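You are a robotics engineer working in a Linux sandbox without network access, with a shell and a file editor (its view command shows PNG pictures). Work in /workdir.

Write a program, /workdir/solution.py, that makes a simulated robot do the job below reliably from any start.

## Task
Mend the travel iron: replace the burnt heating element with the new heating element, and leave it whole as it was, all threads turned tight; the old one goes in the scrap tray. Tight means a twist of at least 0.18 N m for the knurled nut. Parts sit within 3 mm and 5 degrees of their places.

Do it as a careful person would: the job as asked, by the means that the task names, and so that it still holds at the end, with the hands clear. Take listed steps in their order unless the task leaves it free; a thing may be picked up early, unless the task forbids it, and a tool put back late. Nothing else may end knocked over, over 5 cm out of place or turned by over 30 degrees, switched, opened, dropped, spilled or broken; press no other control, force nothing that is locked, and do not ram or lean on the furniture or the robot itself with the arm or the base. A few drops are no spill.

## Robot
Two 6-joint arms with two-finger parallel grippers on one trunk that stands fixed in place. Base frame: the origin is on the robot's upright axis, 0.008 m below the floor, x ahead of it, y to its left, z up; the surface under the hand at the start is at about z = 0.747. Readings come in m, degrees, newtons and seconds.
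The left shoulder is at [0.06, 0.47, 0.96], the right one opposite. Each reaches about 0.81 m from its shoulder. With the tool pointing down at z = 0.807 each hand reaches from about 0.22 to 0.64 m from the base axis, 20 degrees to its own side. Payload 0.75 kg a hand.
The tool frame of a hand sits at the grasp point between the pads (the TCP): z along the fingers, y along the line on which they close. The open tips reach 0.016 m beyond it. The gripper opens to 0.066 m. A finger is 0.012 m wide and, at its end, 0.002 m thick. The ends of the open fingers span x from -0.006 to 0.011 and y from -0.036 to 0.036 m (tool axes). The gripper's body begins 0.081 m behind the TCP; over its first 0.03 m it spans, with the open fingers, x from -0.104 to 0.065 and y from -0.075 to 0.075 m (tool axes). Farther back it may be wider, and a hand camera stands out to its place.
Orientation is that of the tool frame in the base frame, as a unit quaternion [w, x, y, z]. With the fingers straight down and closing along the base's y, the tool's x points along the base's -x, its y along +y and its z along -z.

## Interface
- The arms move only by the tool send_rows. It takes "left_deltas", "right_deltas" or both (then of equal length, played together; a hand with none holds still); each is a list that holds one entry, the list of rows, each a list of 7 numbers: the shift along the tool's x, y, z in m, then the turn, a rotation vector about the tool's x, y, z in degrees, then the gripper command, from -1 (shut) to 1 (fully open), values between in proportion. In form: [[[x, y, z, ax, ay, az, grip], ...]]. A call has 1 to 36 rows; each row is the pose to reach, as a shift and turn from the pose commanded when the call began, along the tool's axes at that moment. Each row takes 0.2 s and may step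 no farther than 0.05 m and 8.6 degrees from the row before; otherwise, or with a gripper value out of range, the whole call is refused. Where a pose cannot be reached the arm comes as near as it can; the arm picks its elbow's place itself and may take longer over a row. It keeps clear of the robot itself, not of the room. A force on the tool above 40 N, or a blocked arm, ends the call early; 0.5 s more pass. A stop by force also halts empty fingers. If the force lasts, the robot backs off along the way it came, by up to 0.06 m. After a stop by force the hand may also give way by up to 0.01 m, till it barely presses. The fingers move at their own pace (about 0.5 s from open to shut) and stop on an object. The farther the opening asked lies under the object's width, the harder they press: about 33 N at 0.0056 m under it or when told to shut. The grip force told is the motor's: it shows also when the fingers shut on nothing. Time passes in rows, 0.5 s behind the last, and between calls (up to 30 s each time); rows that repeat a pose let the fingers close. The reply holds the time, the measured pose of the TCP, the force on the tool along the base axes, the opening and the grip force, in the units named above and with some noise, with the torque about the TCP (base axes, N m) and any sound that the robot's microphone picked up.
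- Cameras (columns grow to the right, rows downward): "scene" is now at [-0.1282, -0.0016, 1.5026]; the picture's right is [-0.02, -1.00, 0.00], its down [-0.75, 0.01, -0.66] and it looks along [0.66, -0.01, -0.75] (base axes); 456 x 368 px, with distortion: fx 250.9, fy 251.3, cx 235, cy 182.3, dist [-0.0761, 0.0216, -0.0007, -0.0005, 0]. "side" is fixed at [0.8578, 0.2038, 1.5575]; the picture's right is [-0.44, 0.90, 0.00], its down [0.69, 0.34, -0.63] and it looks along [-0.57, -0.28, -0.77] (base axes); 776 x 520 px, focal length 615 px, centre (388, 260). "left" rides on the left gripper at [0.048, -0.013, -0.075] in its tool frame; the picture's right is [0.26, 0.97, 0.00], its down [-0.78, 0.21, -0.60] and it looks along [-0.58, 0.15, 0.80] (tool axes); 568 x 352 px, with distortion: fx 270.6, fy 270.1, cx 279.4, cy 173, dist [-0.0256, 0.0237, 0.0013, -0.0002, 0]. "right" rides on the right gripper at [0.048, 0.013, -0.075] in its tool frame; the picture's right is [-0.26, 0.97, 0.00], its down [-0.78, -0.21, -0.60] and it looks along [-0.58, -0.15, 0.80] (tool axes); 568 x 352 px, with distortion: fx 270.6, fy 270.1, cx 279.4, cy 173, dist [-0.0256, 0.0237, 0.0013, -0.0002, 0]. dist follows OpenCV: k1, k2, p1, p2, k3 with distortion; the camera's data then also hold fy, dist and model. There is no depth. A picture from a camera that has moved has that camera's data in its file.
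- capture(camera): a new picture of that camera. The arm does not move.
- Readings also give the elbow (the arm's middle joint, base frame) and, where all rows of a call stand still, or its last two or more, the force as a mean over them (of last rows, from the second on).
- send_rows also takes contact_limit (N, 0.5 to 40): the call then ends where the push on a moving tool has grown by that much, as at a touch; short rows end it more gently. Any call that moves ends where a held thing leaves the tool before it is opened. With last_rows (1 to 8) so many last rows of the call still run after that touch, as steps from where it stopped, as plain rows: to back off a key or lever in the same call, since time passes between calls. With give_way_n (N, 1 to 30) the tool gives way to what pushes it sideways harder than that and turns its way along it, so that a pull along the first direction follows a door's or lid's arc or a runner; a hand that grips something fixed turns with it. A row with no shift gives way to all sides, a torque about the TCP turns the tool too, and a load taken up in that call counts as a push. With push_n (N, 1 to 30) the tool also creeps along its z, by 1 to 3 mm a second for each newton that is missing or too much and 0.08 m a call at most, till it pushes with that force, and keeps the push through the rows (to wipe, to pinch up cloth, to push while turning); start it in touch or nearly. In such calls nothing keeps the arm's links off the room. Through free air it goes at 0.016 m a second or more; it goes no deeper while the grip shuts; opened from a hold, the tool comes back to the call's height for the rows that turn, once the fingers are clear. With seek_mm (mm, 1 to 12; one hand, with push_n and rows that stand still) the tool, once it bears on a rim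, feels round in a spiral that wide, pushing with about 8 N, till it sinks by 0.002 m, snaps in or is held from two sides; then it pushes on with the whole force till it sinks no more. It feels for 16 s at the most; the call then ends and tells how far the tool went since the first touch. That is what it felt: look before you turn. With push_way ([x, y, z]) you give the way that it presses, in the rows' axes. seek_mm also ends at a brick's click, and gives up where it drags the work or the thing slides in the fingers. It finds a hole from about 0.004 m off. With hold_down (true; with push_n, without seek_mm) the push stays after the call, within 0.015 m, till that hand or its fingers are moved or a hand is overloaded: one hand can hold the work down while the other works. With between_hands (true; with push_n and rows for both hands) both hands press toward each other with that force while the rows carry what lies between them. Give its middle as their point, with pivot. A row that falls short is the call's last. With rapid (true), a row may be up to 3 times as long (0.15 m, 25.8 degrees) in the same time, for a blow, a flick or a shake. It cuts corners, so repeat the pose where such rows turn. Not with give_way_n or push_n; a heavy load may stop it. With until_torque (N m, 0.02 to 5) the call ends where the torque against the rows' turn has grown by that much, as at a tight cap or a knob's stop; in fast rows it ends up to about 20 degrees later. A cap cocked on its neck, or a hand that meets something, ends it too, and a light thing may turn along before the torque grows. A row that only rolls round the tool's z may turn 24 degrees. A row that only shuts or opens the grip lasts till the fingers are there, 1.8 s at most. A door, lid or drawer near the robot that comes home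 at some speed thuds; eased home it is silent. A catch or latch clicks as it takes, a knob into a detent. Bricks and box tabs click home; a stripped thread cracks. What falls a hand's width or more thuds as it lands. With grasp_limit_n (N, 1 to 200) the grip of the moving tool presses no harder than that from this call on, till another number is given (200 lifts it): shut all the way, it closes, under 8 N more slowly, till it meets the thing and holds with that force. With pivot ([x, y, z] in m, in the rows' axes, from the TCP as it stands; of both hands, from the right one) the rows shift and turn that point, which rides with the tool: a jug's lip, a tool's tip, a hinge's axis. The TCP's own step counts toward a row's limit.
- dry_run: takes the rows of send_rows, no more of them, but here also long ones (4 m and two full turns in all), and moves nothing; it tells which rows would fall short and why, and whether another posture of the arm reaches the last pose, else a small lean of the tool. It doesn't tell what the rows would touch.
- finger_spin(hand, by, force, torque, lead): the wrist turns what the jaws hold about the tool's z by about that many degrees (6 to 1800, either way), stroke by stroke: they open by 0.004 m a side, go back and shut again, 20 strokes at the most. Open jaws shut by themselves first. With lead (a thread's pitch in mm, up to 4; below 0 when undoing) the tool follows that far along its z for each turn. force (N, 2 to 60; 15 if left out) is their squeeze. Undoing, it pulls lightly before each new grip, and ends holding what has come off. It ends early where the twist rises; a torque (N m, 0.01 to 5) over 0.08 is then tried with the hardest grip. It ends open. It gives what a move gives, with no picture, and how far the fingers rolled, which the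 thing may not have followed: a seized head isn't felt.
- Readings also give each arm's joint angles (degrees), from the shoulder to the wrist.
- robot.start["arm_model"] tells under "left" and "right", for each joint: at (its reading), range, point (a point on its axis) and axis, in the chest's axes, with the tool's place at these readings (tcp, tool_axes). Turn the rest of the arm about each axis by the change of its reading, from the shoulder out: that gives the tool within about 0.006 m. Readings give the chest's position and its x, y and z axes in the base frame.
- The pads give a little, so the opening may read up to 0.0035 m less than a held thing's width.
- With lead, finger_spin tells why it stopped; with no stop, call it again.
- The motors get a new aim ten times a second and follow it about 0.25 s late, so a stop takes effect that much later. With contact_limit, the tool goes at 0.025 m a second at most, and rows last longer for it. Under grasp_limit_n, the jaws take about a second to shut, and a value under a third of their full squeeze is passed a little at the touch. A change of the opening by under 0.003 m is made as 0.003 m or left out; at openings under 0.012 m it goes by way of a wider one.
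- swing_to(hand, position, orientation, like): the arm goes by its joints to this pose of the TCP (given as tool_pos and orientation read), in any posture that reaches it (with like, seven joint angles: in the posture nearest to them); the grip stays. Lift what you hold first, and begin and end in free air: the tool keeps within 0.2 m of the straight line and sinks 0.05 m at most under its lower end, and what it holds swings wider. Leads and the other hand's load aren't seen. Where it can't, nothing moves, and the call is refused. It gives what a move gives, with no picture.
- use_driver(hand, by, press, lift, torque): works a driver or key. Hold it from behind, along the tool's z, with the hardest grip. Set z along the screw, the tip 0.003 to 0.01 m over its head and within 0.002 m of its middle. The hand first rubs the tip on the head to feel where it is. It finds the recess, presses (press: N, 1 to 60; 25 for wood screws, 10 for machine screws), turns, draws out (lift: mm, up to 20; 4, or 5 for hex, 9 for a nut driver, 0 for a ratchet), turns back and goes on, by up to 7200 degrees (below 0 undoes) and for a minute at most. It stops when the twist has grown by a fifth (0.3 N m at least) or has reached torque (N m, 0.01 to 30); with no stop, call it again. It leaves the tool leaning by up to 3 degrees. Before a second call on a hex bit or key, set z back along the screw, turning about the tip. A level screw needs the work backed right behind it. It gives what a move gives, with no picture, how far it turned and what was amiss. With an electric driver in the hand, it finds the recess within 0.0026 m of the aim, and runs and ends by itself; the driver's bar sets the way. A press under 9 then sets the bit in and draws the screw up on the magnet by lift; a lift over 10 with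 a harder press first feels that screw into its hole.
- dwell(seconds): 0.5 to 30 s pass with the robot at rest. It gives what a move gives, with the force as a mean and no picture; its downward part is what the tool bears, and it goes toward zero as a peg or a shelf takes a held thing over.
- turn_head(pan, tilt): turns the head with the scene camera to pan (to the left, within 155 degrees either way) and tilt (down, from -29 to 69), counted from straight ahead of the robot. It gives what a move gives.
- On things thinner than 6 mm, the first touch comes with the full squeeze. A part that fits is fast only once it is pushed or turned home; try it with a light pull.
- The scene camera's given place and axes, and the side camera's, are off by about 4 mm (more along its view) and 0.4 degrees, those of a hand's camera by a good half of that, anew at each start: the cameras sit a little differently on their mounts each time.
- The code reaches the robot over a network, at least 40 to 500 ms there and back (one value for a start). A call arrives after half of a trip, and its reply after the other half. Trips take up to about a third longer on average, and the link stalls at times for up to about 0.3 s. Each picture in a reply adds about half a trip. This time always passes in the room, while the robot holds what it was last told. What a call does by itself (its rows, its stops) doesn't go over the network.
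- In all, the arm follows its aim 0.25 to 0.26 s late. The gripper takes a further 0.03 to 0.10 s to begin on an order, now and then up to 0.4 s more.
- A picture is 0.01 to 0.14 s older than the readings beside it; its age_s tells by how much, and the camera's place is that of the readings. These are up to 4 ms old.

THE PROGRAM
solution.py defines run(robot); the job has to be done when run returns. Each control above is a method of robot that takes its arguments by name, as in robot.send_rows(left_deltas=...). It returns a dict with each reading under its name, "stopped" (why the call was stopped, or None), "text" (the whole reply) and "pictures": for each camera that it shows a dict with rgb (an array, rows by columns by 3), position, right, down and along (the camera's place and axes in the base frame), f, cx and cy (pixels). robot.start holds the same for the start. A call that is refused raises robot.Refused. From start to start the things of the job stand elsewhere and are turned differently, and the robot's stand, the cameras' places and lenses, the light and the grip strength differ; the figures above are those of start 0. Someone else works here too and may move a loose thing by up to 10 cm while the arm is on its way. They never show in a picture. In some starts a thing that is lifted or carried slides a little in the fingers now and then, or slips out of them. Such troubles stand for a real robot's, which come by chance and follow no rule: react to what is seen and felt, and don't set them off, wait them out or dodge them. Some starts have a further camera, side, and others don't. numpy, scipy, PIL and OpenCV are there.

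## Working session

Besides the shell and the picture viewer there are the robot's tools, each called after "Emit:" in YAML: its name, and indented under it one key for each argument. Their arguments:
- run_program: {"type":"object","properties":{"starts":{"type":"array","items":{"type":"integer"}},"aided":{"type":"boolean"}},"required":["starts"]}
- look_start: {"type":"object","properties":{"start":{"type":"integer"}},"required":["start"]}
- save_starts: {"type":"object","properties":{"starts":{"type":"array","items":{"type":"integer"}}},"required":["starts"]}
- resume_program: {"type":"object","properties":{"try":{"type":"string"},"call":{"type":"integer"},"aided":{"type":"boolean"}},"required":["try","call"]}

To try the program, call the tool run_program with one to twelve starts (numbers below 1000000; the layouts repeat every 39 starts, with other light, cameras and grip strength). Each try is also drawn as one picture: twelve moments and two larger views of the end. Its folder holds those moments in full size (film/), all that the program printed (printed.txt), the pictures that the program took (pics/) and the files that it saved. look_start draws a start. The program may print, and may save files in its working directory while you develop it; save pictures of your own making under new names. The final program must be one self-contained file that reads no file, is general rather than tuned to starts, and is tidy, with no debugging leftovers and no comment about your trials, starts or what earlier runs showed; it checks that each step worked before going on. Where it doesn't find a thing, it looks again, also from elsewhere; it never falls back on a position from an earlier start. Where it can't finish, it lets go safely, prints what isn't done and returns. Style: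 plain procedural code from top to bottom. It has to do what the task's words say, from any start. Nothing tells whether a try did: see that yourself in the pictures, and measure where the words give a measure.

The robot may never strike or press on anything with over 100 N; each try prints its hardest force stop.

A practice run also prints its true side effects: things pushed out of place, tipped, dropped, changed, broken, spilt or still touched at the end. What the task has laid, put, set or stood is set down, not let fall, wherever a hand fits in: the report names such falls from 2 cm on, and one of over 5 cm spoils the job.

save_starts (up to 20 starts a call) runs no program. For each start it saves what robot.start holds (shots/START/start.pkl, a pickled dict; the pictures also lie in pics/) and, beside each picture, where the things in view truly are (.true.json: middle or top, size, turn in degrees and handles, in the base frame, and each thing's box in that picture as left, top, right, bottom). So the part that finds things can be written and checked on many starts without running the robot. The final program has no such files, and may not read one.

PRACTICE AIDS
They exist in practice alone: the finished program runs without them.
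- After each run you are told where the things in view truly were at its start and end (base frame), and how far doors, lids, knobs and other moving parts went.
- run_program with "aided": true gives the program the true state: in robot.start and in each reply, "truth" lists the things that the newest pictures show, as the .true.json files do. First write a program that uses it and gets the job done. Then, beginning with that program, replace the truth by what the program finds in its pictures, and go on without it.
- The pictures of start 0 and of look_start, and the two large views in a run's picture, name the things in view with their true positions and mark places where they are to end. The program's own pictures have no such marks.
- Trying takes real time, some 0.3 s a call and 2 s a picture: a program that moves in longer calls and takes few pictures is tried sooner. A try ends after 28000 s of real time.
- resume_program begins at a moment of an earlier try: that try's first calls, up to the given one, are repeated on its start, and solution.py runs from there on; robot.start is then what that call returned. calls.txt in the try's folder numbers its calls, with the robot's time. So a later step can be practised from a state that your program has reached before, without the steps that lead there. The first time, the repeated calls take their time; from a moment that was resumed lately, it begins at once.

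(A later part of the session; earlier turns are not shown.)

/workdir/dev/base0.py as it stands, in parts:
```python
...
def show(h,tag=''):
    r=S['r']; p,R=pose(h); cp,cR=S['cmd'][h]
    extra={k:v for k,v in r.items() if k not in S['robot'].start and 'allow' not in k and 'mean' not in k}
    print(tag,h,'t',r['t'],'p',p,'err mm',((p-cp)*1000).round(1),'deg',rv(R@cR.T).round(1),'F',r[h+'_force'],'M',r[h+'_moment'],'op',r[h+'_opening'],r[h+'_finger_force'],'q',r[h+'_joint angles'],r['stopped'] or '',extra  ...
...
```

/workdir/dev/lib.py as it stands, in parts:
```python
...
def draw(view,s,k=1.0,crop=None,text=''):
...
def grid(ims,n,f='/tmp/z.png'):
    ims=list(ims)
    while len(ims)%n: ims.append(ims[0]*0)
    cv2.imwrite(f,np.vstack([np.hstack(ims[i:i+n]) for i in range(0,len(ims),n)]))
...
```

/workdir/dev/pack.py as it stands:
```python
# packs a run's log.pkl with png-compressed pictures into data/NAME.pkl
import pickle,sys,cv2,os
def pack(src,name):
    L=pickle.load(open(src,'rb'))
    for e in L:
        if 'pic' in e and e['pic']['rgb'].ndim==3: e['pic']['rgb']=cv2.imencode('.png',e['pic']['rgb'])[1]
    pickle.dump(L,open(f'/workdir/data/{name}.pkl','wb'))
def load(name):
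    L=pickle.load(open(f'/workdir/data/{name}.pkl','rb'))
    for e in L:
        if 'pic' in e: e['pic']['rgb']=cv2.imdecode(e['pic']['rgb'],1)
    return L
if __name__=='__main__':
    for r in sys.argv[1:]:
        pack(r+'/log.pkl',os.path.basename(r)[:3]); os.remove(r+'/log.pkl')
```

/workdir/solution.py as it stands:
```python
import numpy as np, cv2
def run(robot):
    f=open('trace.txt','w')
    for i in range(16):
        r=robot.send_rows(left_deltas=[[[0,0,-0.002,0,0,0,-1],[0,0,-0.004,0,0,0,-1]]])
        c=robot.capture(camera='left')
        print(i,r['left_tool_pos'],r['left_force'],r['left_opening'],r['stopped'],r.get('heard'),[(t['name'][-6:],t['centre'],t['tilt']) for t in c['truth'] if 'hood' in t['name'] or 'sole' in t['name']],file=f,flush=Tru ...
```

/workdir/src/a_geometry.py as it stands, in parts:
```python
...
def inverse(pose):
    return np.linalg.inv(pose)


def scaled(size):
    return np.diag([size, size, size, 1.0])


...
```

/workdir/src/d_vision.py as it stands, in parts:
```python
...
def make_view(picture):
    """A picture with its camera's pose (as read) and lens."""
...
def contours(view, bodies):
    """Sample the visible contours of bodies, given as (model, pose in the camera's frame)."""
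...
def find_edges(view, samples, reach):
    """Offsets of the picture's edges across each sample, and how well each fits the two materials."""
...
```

Emit:
resume_program:
  try: "018_start17"
  call: 147
  aided: true

```text
start 17: the program ran to its end; ended at 402 s after 32 calls; force stops 0; side effects: ti hood is still touched; picture: runs/019_start17/film.png
truly, at the start (base frame, m): travel iron sole plate middle [0.331, 0.058, 0.773], turned -77.0 degrees; new heating element middle [0.376, -0.245, 0.764], turned -40.0 degrees; travel iron hood middle [0.331, 0.058, 0.773], turned -77.0 degrees; knurled nut middle [0.327, 0.075, 0.795], turned 12.0 degrees; travel iron handle middle [0.328, 0.071, 0.819], turned -77.0 degrees; scrap top [0.336, 0.315, 0.75], turned -81.0 degrees; scrap tray middle [0.336, 0.315, 0.751], turned -81.0 degrees; spares tray middle [0.345, -0.219, 0.751], turned -94.0 degrees
truly, at the end (base frame, m): travel iron sole plate middle [0.327, 0.066, 0.773], turned -77.0 degrees; new heating element middle [0.376, -0.245, 0.764], turned -40.0 degrees; travel iron hood middle [0.328, 0.064, 0.815], turned -77.0 degrees; knurled nut middle [0.42, 0.347, 0.751], turned -156.0 degrees; travel iron handle middle [0.437, 0.21, 0.777], turned 80.0 degrees; burnt heating element middle [0.326, 0.07, 0.763], turned -77.0 degrees; scrap top [0.336, 0.315, 0.75], turned -81.0 degrees; scrap tray middle [0.336, 0.315, 0.751], turned -81.0 degrees; spares tray middle [0.345, -0.219, 0.751], turned -94.0 degrees
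```

```bash
cd /workdir && cat runs/019_start17/trace.txt; ls runs/019_start17/pics | head -50 | tr '\n' ' '; cat dev/mont.py
```

```text
0 [0.3328, 0.063, 0.7921] [-2.6, 5.3, -0.2] 0.0316 None None [(' plate', [0.331, 0.059, 0.773], 0), ('n hood', [0.331, 0.06, 0.774], 0)]
1 [0.332, 0.0636, 0.7923] [-1.3, 0.4, -1.8] 0.0316 None None [(' plate', [0.33, 0.06, 0.773], 0), ('n hood', [0.33, 0.06, 0.774], 0)]
2 [0.3316, 0.0642, 0.7924] [1.0, -1.8, -4.1] 0.0316 None None [(' plate', [0.33, 0.061, 0.773], 0), ('n hood', [0.33, 0.061, 0.774], 0)]
3 [0.3309, 0.0659, 0.7923] [2.6, -4.5, -6.7] 0.0316 None None [(' plate', [0.329, 0.062, 0.773], 0), ('n hood', [0.328, 0.063, 0.774], 1)]
4 [0.3297, 0.0672, 0.7932] [4.6, -7.8, -8.5] 0.0316 None None [(' plate', [0.328, 0.064, 0.773], 0), ('n hood', [0.327, 0.065, 0.775], 1)]
5 [0.3289, 0.0685, 0.795] [1.7, -2.2, -9.3] 0.0316 None None [(' plate', [0.327, 0.065, 0.773], 0), ('n hood', [0.327, 0.066, 0.777], 2)]
6 [0.3289, 0.0686, 0.799] [2.2, -2.7, -10.0] 0.0316 None None [(' plate', [0.327, 0.066, 0.773], 0), ('n hood', [0.326, 0.066, 0.781], 2)]
7 [0.329, 0.0684, 0.8023] [0.7, -1.5, -8.6] 0.0316 None None [(' plate', [0.327, 0.066, 0.773], 0), ('n hood', [0.327, 0.066, 0.784], 2)]
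8 [0.3293, 0.0681, 0.8065] [1.6, -3.1, -8.2] 0.0316 None None [(' plate', [0.327, 0.066, 0.773], 0), ('n hood', [0.327, 0.066, 0.788], 2)]
9 [0.3289, 0.0683, 0.8107] [0.7, -1.9, -8.9] 0.0316 None None [(' plate', [0.327, 0.066, 0.773], 0), ('n hood', [0.326, 0.066, 0.792], 2)]
10 [0.3295, 0.0677, 0.8141] [0.8, -1.5, -8.1] 0.0316 None None [(' plate', [0.327, 0.066, 0.773], 0), ('n hood', [0.327, 0.065, 0.796], 2)]
11 [0.3297, 0.0674, 0.8179] [0.5, -0.3, -8.5] 0.0316 None None [(' plate', [0.327, 0.066, 0.773], 0), ('n hood', [0.327, 0.065, 0.799], 2)]
12 [0.3297, 0.0675, 0.8226] [1.9, -2.6, -9.4] 0.0316 None None [(' plate', [0.327, 0.066, 0.773], 0), ('n hood', [0.327, 0.065, 0.804], 2)]
13 [0.3299, 0.0671, 0.8273] [1.0, -1.8, -8.9] 0.0316 None None [(' plate', [0.327, 0.066, 0.773], 0), ('n hood', [0.327, 0.065, 0.809], 2)]
14 [0.3304, 0.0662, 0.8309] [2.3, -3.4, -8.4] 0.0316 None None [(' plate', [0.327, 0.066, 0.773], 0), ('n hood', [0.328, 0.064, 0.813], 2)]
15 [0.3302, 0.0666, 0.8338] [1.3, -2.2, -8.8] 0.0316 None None [(' plate', [0.327, 0.066, 0.773], 0), ('n hood', [0.328, 0.064, 0.815], 2)]
183_left.json 183_left.png 186_left.json 186_left.png 188_left.json 188_left.png 190_left.json 190_left.png 192_left.json 192_left.png 194_left.json 194_left.png 196_left.json 196_left.png 198_left.json 198_left.png 200_left.json 200_left.png 202_left.json 202_left.png 204_left.json 204_left.png 206_left.json 206_left.png 208_left.json 208_left.png 210_left.json 210_left.png 213_left.json 213_left.png 215_left.json 215_left.png import cv2,glob,sys,numpy as np,os
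# usage: mont.py scale ncols files...
k=float(sys.argv[1]); n=int(sys.argv[2]); f=sys.argv[3:]
ims=[]
for x in f:
    im=cv2.imread(x); im=cv2.resize(im,(int(568*k),int(568*k*im.shape[0]/im.shape[1])),interpolation=cv2.INTER_CUBIC)
    o=np.zeros((int(352*k),int(568*k),3),np.uint8); a=max(0,(im.shape[0]-o.shape[0])//2); im=im[a:a+o.shape[0]]; o[:im.shape[0]]=im
    cv2.putText(o,os.path.basename(x)[:-4],(4,16),0,0.5,(0,255,255),1); ims.append(o)
while len(ims)%n: ims.append(ims[0]*0)
cv2.imwrite('/tmp/z.png',np.vstack([np.hstack(ims[i:i+n]) for i in range(0,len(ims),n)]))
```

```bash
cd /workdir && python3 dev/mont.py 0.9 2 runs/019_start17/pics/{183,192,204,215}_left.png; python3 - <<'E'
import pickle,sys
sys.path.insert(0,'dev')
L=pickle.load(open('runs/018_start17/log.pkl','rb'))
for t in L[-1]['truth']: print(t)
E
```

```text
{'name': 'travel iron sole plate', 'centre': [0.331, 0.059, 0.773], 'size': [0.181, 0.09, 0.057], 'yaw': -77.0, 'tilt': 0, 'foot_top_z': [0.744, 0.802]}
{'name': 'new heating element', 'centre': [0.376, -0.245, 0.764], 'size': [0.14, 0.059, 0.014], 'yaw': -40.0, 'tilt': 1, 'foot_top_z': [0.756, 0.773]}
{'name': 'travel iron hood', 'centre': [0.331, 0.059, 0.773], 'size': [0.178, 0.087, 0.034], 'yaw': -78.0, 'tilt': 0, 'foot_top_z': [0.756, 0.791]}
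{'name': 'knurled nut', 'centre': [0.42, 0.347, 0.751], 'size': [0.026, 0.026, 0.013], 'yaw': -156.0, 'tilt': 0, 'foot_top_z': [0.744, 0.757]}
{'name': 'travel iron handle', 'centre': [0.437, 0.21, 0.777], 'size': [0.129, 0.025, 0.065], 'yaw': 80.0, 'tilt': 0, 'foot_top_z': [0.744, 0.809]}
{'name': 'scrap', 'top': [0.336, 0.315, 0.75], 'size': [0.179, 0.108], 'yaw': -81.0}
{'name': 'scrap tray', 'centre': [0.336, 0.315, 0.751], 'size': [0.186, 0.115, 0.013], 'yaw': -81.0, 'tilt': 0, 'foot_top_z': [0.744, 0.758]}
{'name': 'spares tray', 'centre': [0.345, -0.219, 0.751], 'size': [0.194, 0.122, 0.014], 'yaw': -94.0, 'tilt': 0, 'foot_top_z': [0.744, 0.758]}
```

View /tmp/z.png

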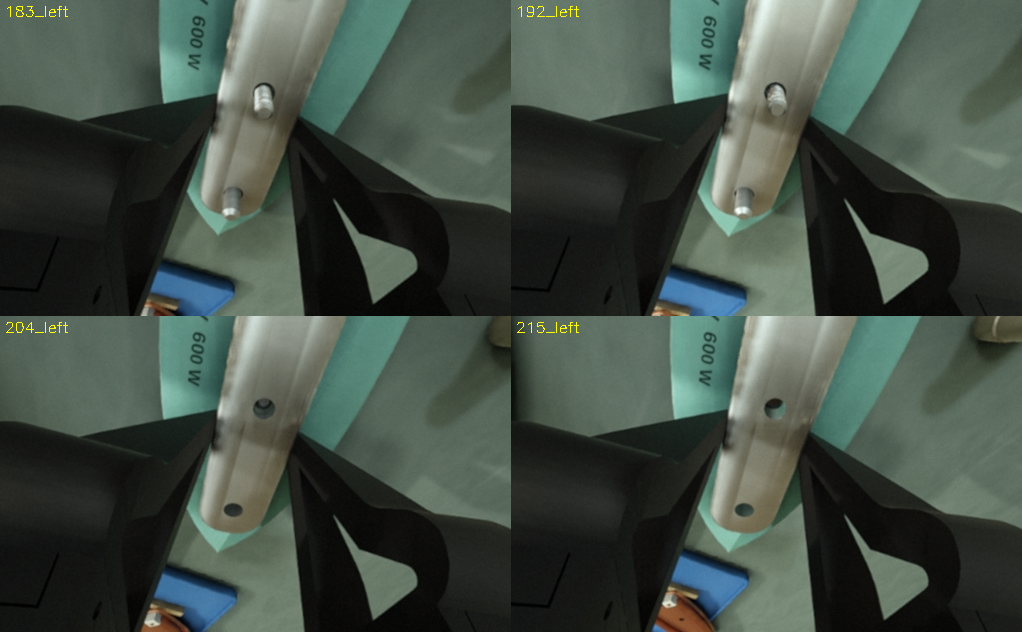

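```bash
cd /workdir && grep -l finger_spin runs/*/calls.txt; for r in 009_start17 010_start17; do echo == $r; tail -12 runs/$r/solution.py | cut -c1-220; cut -c1-260 runs/$r/printed.txt | tail -14; done
```

```text
runs/009_start17/calls.txt
== 009_start17
    move(h,p+[0,0,0.005],R,hold=2); snap(h,tag)
def run(robot):
    init(robot)
    T=truth()
    yaw=T['travel iron hood']['yaw']; hood=np.array(T['travel iron hood']['centre']); nut=np.array(T['knurled nut']['centre'])
    h='left'
    for i in range(6):
        r=call('finger_spin',hand=h,by=-360,force=30,lead=-1.0,torque=0.6); show(h); tr('nut','sole')
        if r[h+'_finger_force']>3: break
    print(r['text'][-600:])
    snap(h); snap('side')
    save()
right_orientation: [-0.01, 0.0, 1.0, -0.003]
right_force: [0.6, -0.4, -0.4]
right_mean force: [0.79, -0.03, 0.28]
right_moment: [0.01, 0.14, -0.03]
right_opening: 0.0129
right_finger_force: 0.0
right_joint angles: [26.6, -14.7, 0.0, 118.3, 0.2, 77.6, 26.5]
right_elbow: [0.0439, -0.4783, 1.265]
chest position: [0.0, -0.0001, 0.9599]
chest axes: [[1.0, 0.0, 0.0], [0.0, 1.0, 0.0], [0.0, 0.0, 1.0]]
head pan, tilt: [8.1, 59.1]
fingers rolled: 0.0
strokes: 0
stopped: the grip shut on nothing
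== 010_start17
    h='left'
    move(h,S['cmd'][h][0]-[0,0,0.004]); show(h); snap(h)
    print(S['r']["left joints allow a turn about the tool's z of"])
    roll(h,135); show(h); snap(h)
    for i in range(12):
        move(h,S['cmd'][h][0],grip=-1,hold=0); show(h,'grip')
        roll(h,-270); show(h,'roll'); tr('nut','sole')
        if truth()['knurled nut']['tilt']>1 or 'heard' in S['r']: break
        move(h,S['cmd'][h][0]+[0,0,0.0007],grip=0.2,hold=0)
        roll(h,270)
    snap(h); snap('side')
    save()
    travel iron sole plate [0.325, 0.056, 0.773] [0.181, 0.09, 0.057] -74.0 0 [0.744, 0.802]
    knurled nut [0.32, 0.073, 0.798] [0.026, 0.026, 0.013] -5.0 0 [0.792, 0.805]
grip left t 128.0 p [0.322  0.0762 0.8029] err mm [-1.8  1.6 -3.2] deg [0.8 0.5 0.4] F [-2.1, 4.0, 1.0] M [-0.17, -0.08, 0.09] op 0.0232 33.2 q [56.4, 36.1, 0.0, 87.2, 0.0, 57.5, -153.4]  
roll left t 131.7 p [0.3225 0.0761 0.803 ] err mm [-1.3  1.5 -3.1] deg [ 0.7  0.5 -0.5] F [-1.1, 2.4, 1.4] M [-0.09, -0.14, 0.03] op 0.0232 32.9 q [56.3, 36.1, 0.0, 87.2, 0.2, 57.4, 115.6]  
    travel iron sole plate [0.325, 0.056, 0.773] [0.181, 0.09, 0.057] -74.0 0 [0.744, 0.802]
    knurled nut [0.32, 0.073, 0.799] [0.026, 0.026, 0.013] -95.0 0 [0.792, 0.806]
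grip left t 137.7 p [0.3223 0.0761 0.803 ] err mm [-1.5  1.5 -3.8] deg [0.7 0.7 0.1] F [-1.9, 3.7, 0.9] M [-0.19, -0.12, 0.06] op 0.0232 32.8 q [56.3, 36.1, 0.0, 87.1, 0.2, 57.4, -153.8]  
roll left t 141.3 p [0.3225 0.0762 0.803 ] err mm [-1.3  1.6 -3.8] deg [ 0.7  0.5 -0.6] F [-1.8, 4.2, 0.2] M [-0.24, -0.19, 0.03] op 0.0232 32.9 q [56.3, 36.1, 0.0, 87.1, 0.2, 57.4, 115.4]  
    travel iron sole plate [0.325, 0.056, 0.773] [0.181, 0.09, 0.057] -74.0 0 [0.744, 0.802]
    knurled nut [0.32, 0.073, 0.8] [0.026, 0.026, 0.013] 175.0 0 [0.793, 0.806]
grip left t 147.4 p [0.3225 0.076  0.803 ] err mm [-1.3  1.4 -4.5] deg [0.6 0.5 0.1] F [0.9, -1.5, 0.9] M [-0.14, -0.02, 0.06] op 0.0232 33.1 q [56.3, 36.1, 0.0, 87.1, 0.2, 57.4, -153.8]  
roll left t 151.0 p [0.3222 0.0758 0.8034] err mm [-1.6  1.2 -4.1] deg [ 0.7  0.5 -0.5] F [1.9, -1.5, 2.6] M [-0.04, -0.03, 0.04] op 0.0232 33.0 q [56.3, 36.1, 0.0, 87.1, 0.1, 57.4, 115.6]  
    travel iron sole plate [0.325, 0.056, 0.773] [0.181, 0.09, 0.057] -74.0 0 [0.744, 0.802]
    knurled nut [0.32, 0.072, 0.801] [0.026, 0.026, 0.013] 85.0 2 [0.794, 0.807]
```

```bash
cd /workdir && cat > dev/show.py <<'E'
# usage: show.py run scale ncols idx[:fit][@x,y,w] ...   draws logged fits
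import sys; sys.path.insert(0,'/workdir/dev')
from lib import *
run_=glob.glob('/workdir/runs/'+sys.argv[1]+'*')[0] if not os.path.isdir('/workdir/runs/'+sys.argv[1]) else '/workdir/runs/'+sys.argv[1]
L=pickle.load(open(run_+'/log.pkl','rb')); ims=[]
for a in sys.argv[4:]:
    crop=None
    if '@' in a: a,c=a.split('@'); crop=tuple(map(float,c.split(',')))
    i,*j=a.split(':'); e=L[int(i)]; p=dict(e['pic']); p['rgb']=cv2.imdecode(p['rgb'],1); v=make_view(p); s=None; txt=a
    if e['fits'] and j!=['n']:
        f=e['fits'][int(j[0]) if j else -1]
        bodies=[(MODELS[n],inverse(f['camera'])@P@scaled(f['size'])) for n,P in f['poses'].items()]+[({**MODELS,**FINGERS}[k],P) for k,P in f['blinds']]
        s=contours(v,bodies)
        if len(s.pixel):
            o,ft=find_edges(v,s,5); near=(ft*np.exp(-.5*(o/.7)**2)).sum(1); s.support=near/(near+.15)
        txt+=' %s %.2f'%(list(f['poses'])[-1],f['score'])
    v.rgb=np.asarray(p['rgb'],np.float32)
    ims.append(draw(v,s,float(sys.argv[2]),crop,txt))
grid(ims,int(sys.argv[3]))
E
python3 dev/show.py 018_start17 0.9 2 12 13 14 22
```

```text
(no output)
```

View /tmp/z.png

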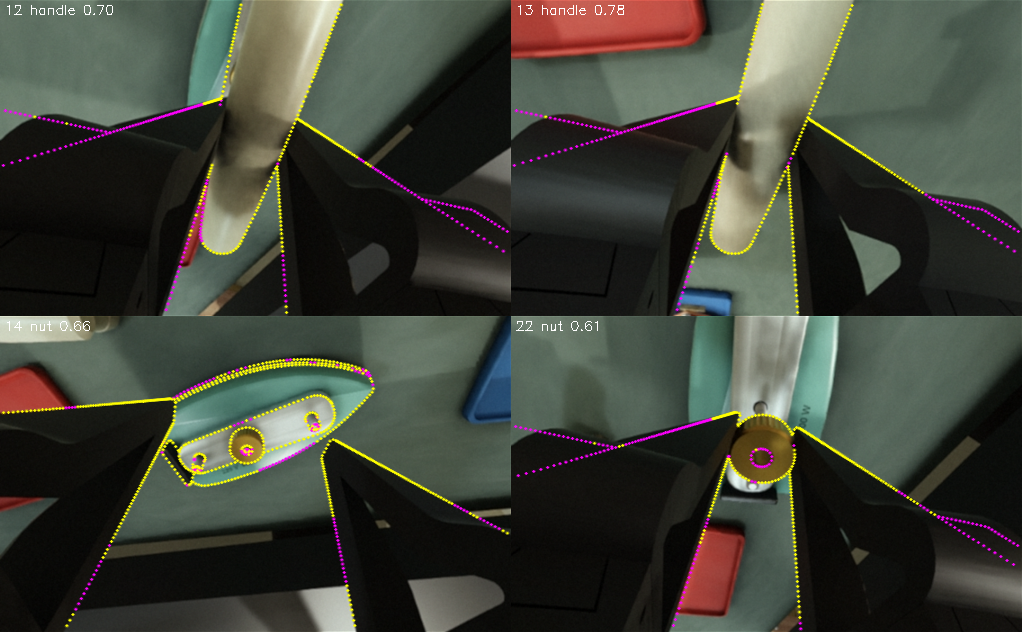

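```bash
cd /workdir && python3 - <<'E'
import json,glob,numpy as np
for s in range(0,39,2):
    T={}
    for f in glob.glob(f'shots/{s}/pics/*.true.json'):
        d=json.load(open(f)); d=d if isinstance(d,list) else d.get('things',d)
        for t in d: T[t['name']]=t
    so=T['travel iron sole plate']; k=(so['size'][0]+so['size'][1])/.27; z=so['foot_top_z'][0]
    print(s,'k%.3f'%k,[(n.split()[-1],np.round((np.array(T[n]['foot_top_z'])-z)/k*1e3,1).tolist()) for n in ('knurled nut','travel iron hood','travel iron handle') if n in T])
E
sed -n 100,135p runs/018_start17/trace.txt | grep -a "true kn\|try"
```

```text
0 k0.956 [('nut', [44.0, 56.5]), ('hood', [12.6, 47.1]), ('handle', [42.9, 107.8])]
2 k0.981 [('nut', [41.8, 55.0]), ('hood', [12.2, 45.8]), ('handle', [41.8, 107.0])]
4 k0.993 [('nut', [42.3, 55.4]), ('hood', [12.1, 46.3]), ('handle', [42.3, 106.8])]
6 k1.081 [('nut', [41.6, 55.5]), ('hood', [12.0, 46.2]), ('handle', [42.5, 107.3])]
8 k0.956 [('nut', [44.0, 56.5]), ('hood', [11.5, 46.0]), ('handle', [41.9, 106.7])]
10 k0.956 [('nut', [41.9, 54.4]), ('hood', [12.6, 46.0]), ('handle', [41.9, 106.7])]
12 k0.967 [('nut', [42.4, 54.8]), ('hood', [11.4, 45.5]), ('handle', [41.4, 106.6])]
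14 k0.967 [('nut', [43.4, 55.9]), ('hood', [12.4, 45.5]), ('handle', [42.4, 106.6])]
16 k0.996 [('nut', [42.2, 55.2]), ('hood', [12.0, 45.2]), ('handle', [42.2, 106.4])]
18 k0.974 [('nut', [42.1, 55.4]), ('hood', [12.3, 46.2]), ('handle', [43.1, 107.8])]
20 k1.056 [('nut', [41.7, 54.9]), ('hood', [12.3, 45.5]), ('handle', [42.6, 106.1])]
22 k0.937 [('nut', [42.7, 55.5]), ('hood', [11.7, 45.9]), ('handle', [42.7, 106.7])]
24 k0.996 [('nut', [43.2, 56.2]), ('hood', [12.0, 46.2]), ('handle', [42.2, 106.4])]
26 k0.956 [('nut', [44.0, 57.6]), ('hood', [12.6, 46.0]), ('handle', [42.9, 106.7])]
28 k0.930 [('nut', [42.0, 54.9]), ('hood', [11.8, 46.3]), ('handle', [42.0, 106.5])]
30 k1.074 [('nut', [42.8, 55.9]), ('hood', [12.1, 46.6]), ('handle', [42.8, 107.1])]
32 k0.922 [('nut', [43.4, 56.4]), ('hood', [11.9, 45.5]), ('handle', [42.3, 107.3])]
34 k0.933 [('nut', [42.9, 55.7]), ('hood', [11.8, 46.1]), ('handle', [41.8, 107.1])]
36 k1.048 [('nut', [42.0, 55.3]), ('hood', [12.4, 46.7]), ('handle', [42.9, 106.9])]
38 k1.056 [('nut', [42.6, 55.9]), ('hood', [12.3, 46.4]), ('handle', [42.6, 107.1])]
76   true knurled nut [0.327, 0.077, 0.797] -118.0 0 [0.79, 0.803]
90   true knurled nut [0.327, 0.076, 0.798] -179.0 0 [0.791, 0.804]
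101   true knurled nut [0.327, 0.076, 0.799] 119.0 0 [0.792, 0.805]
```

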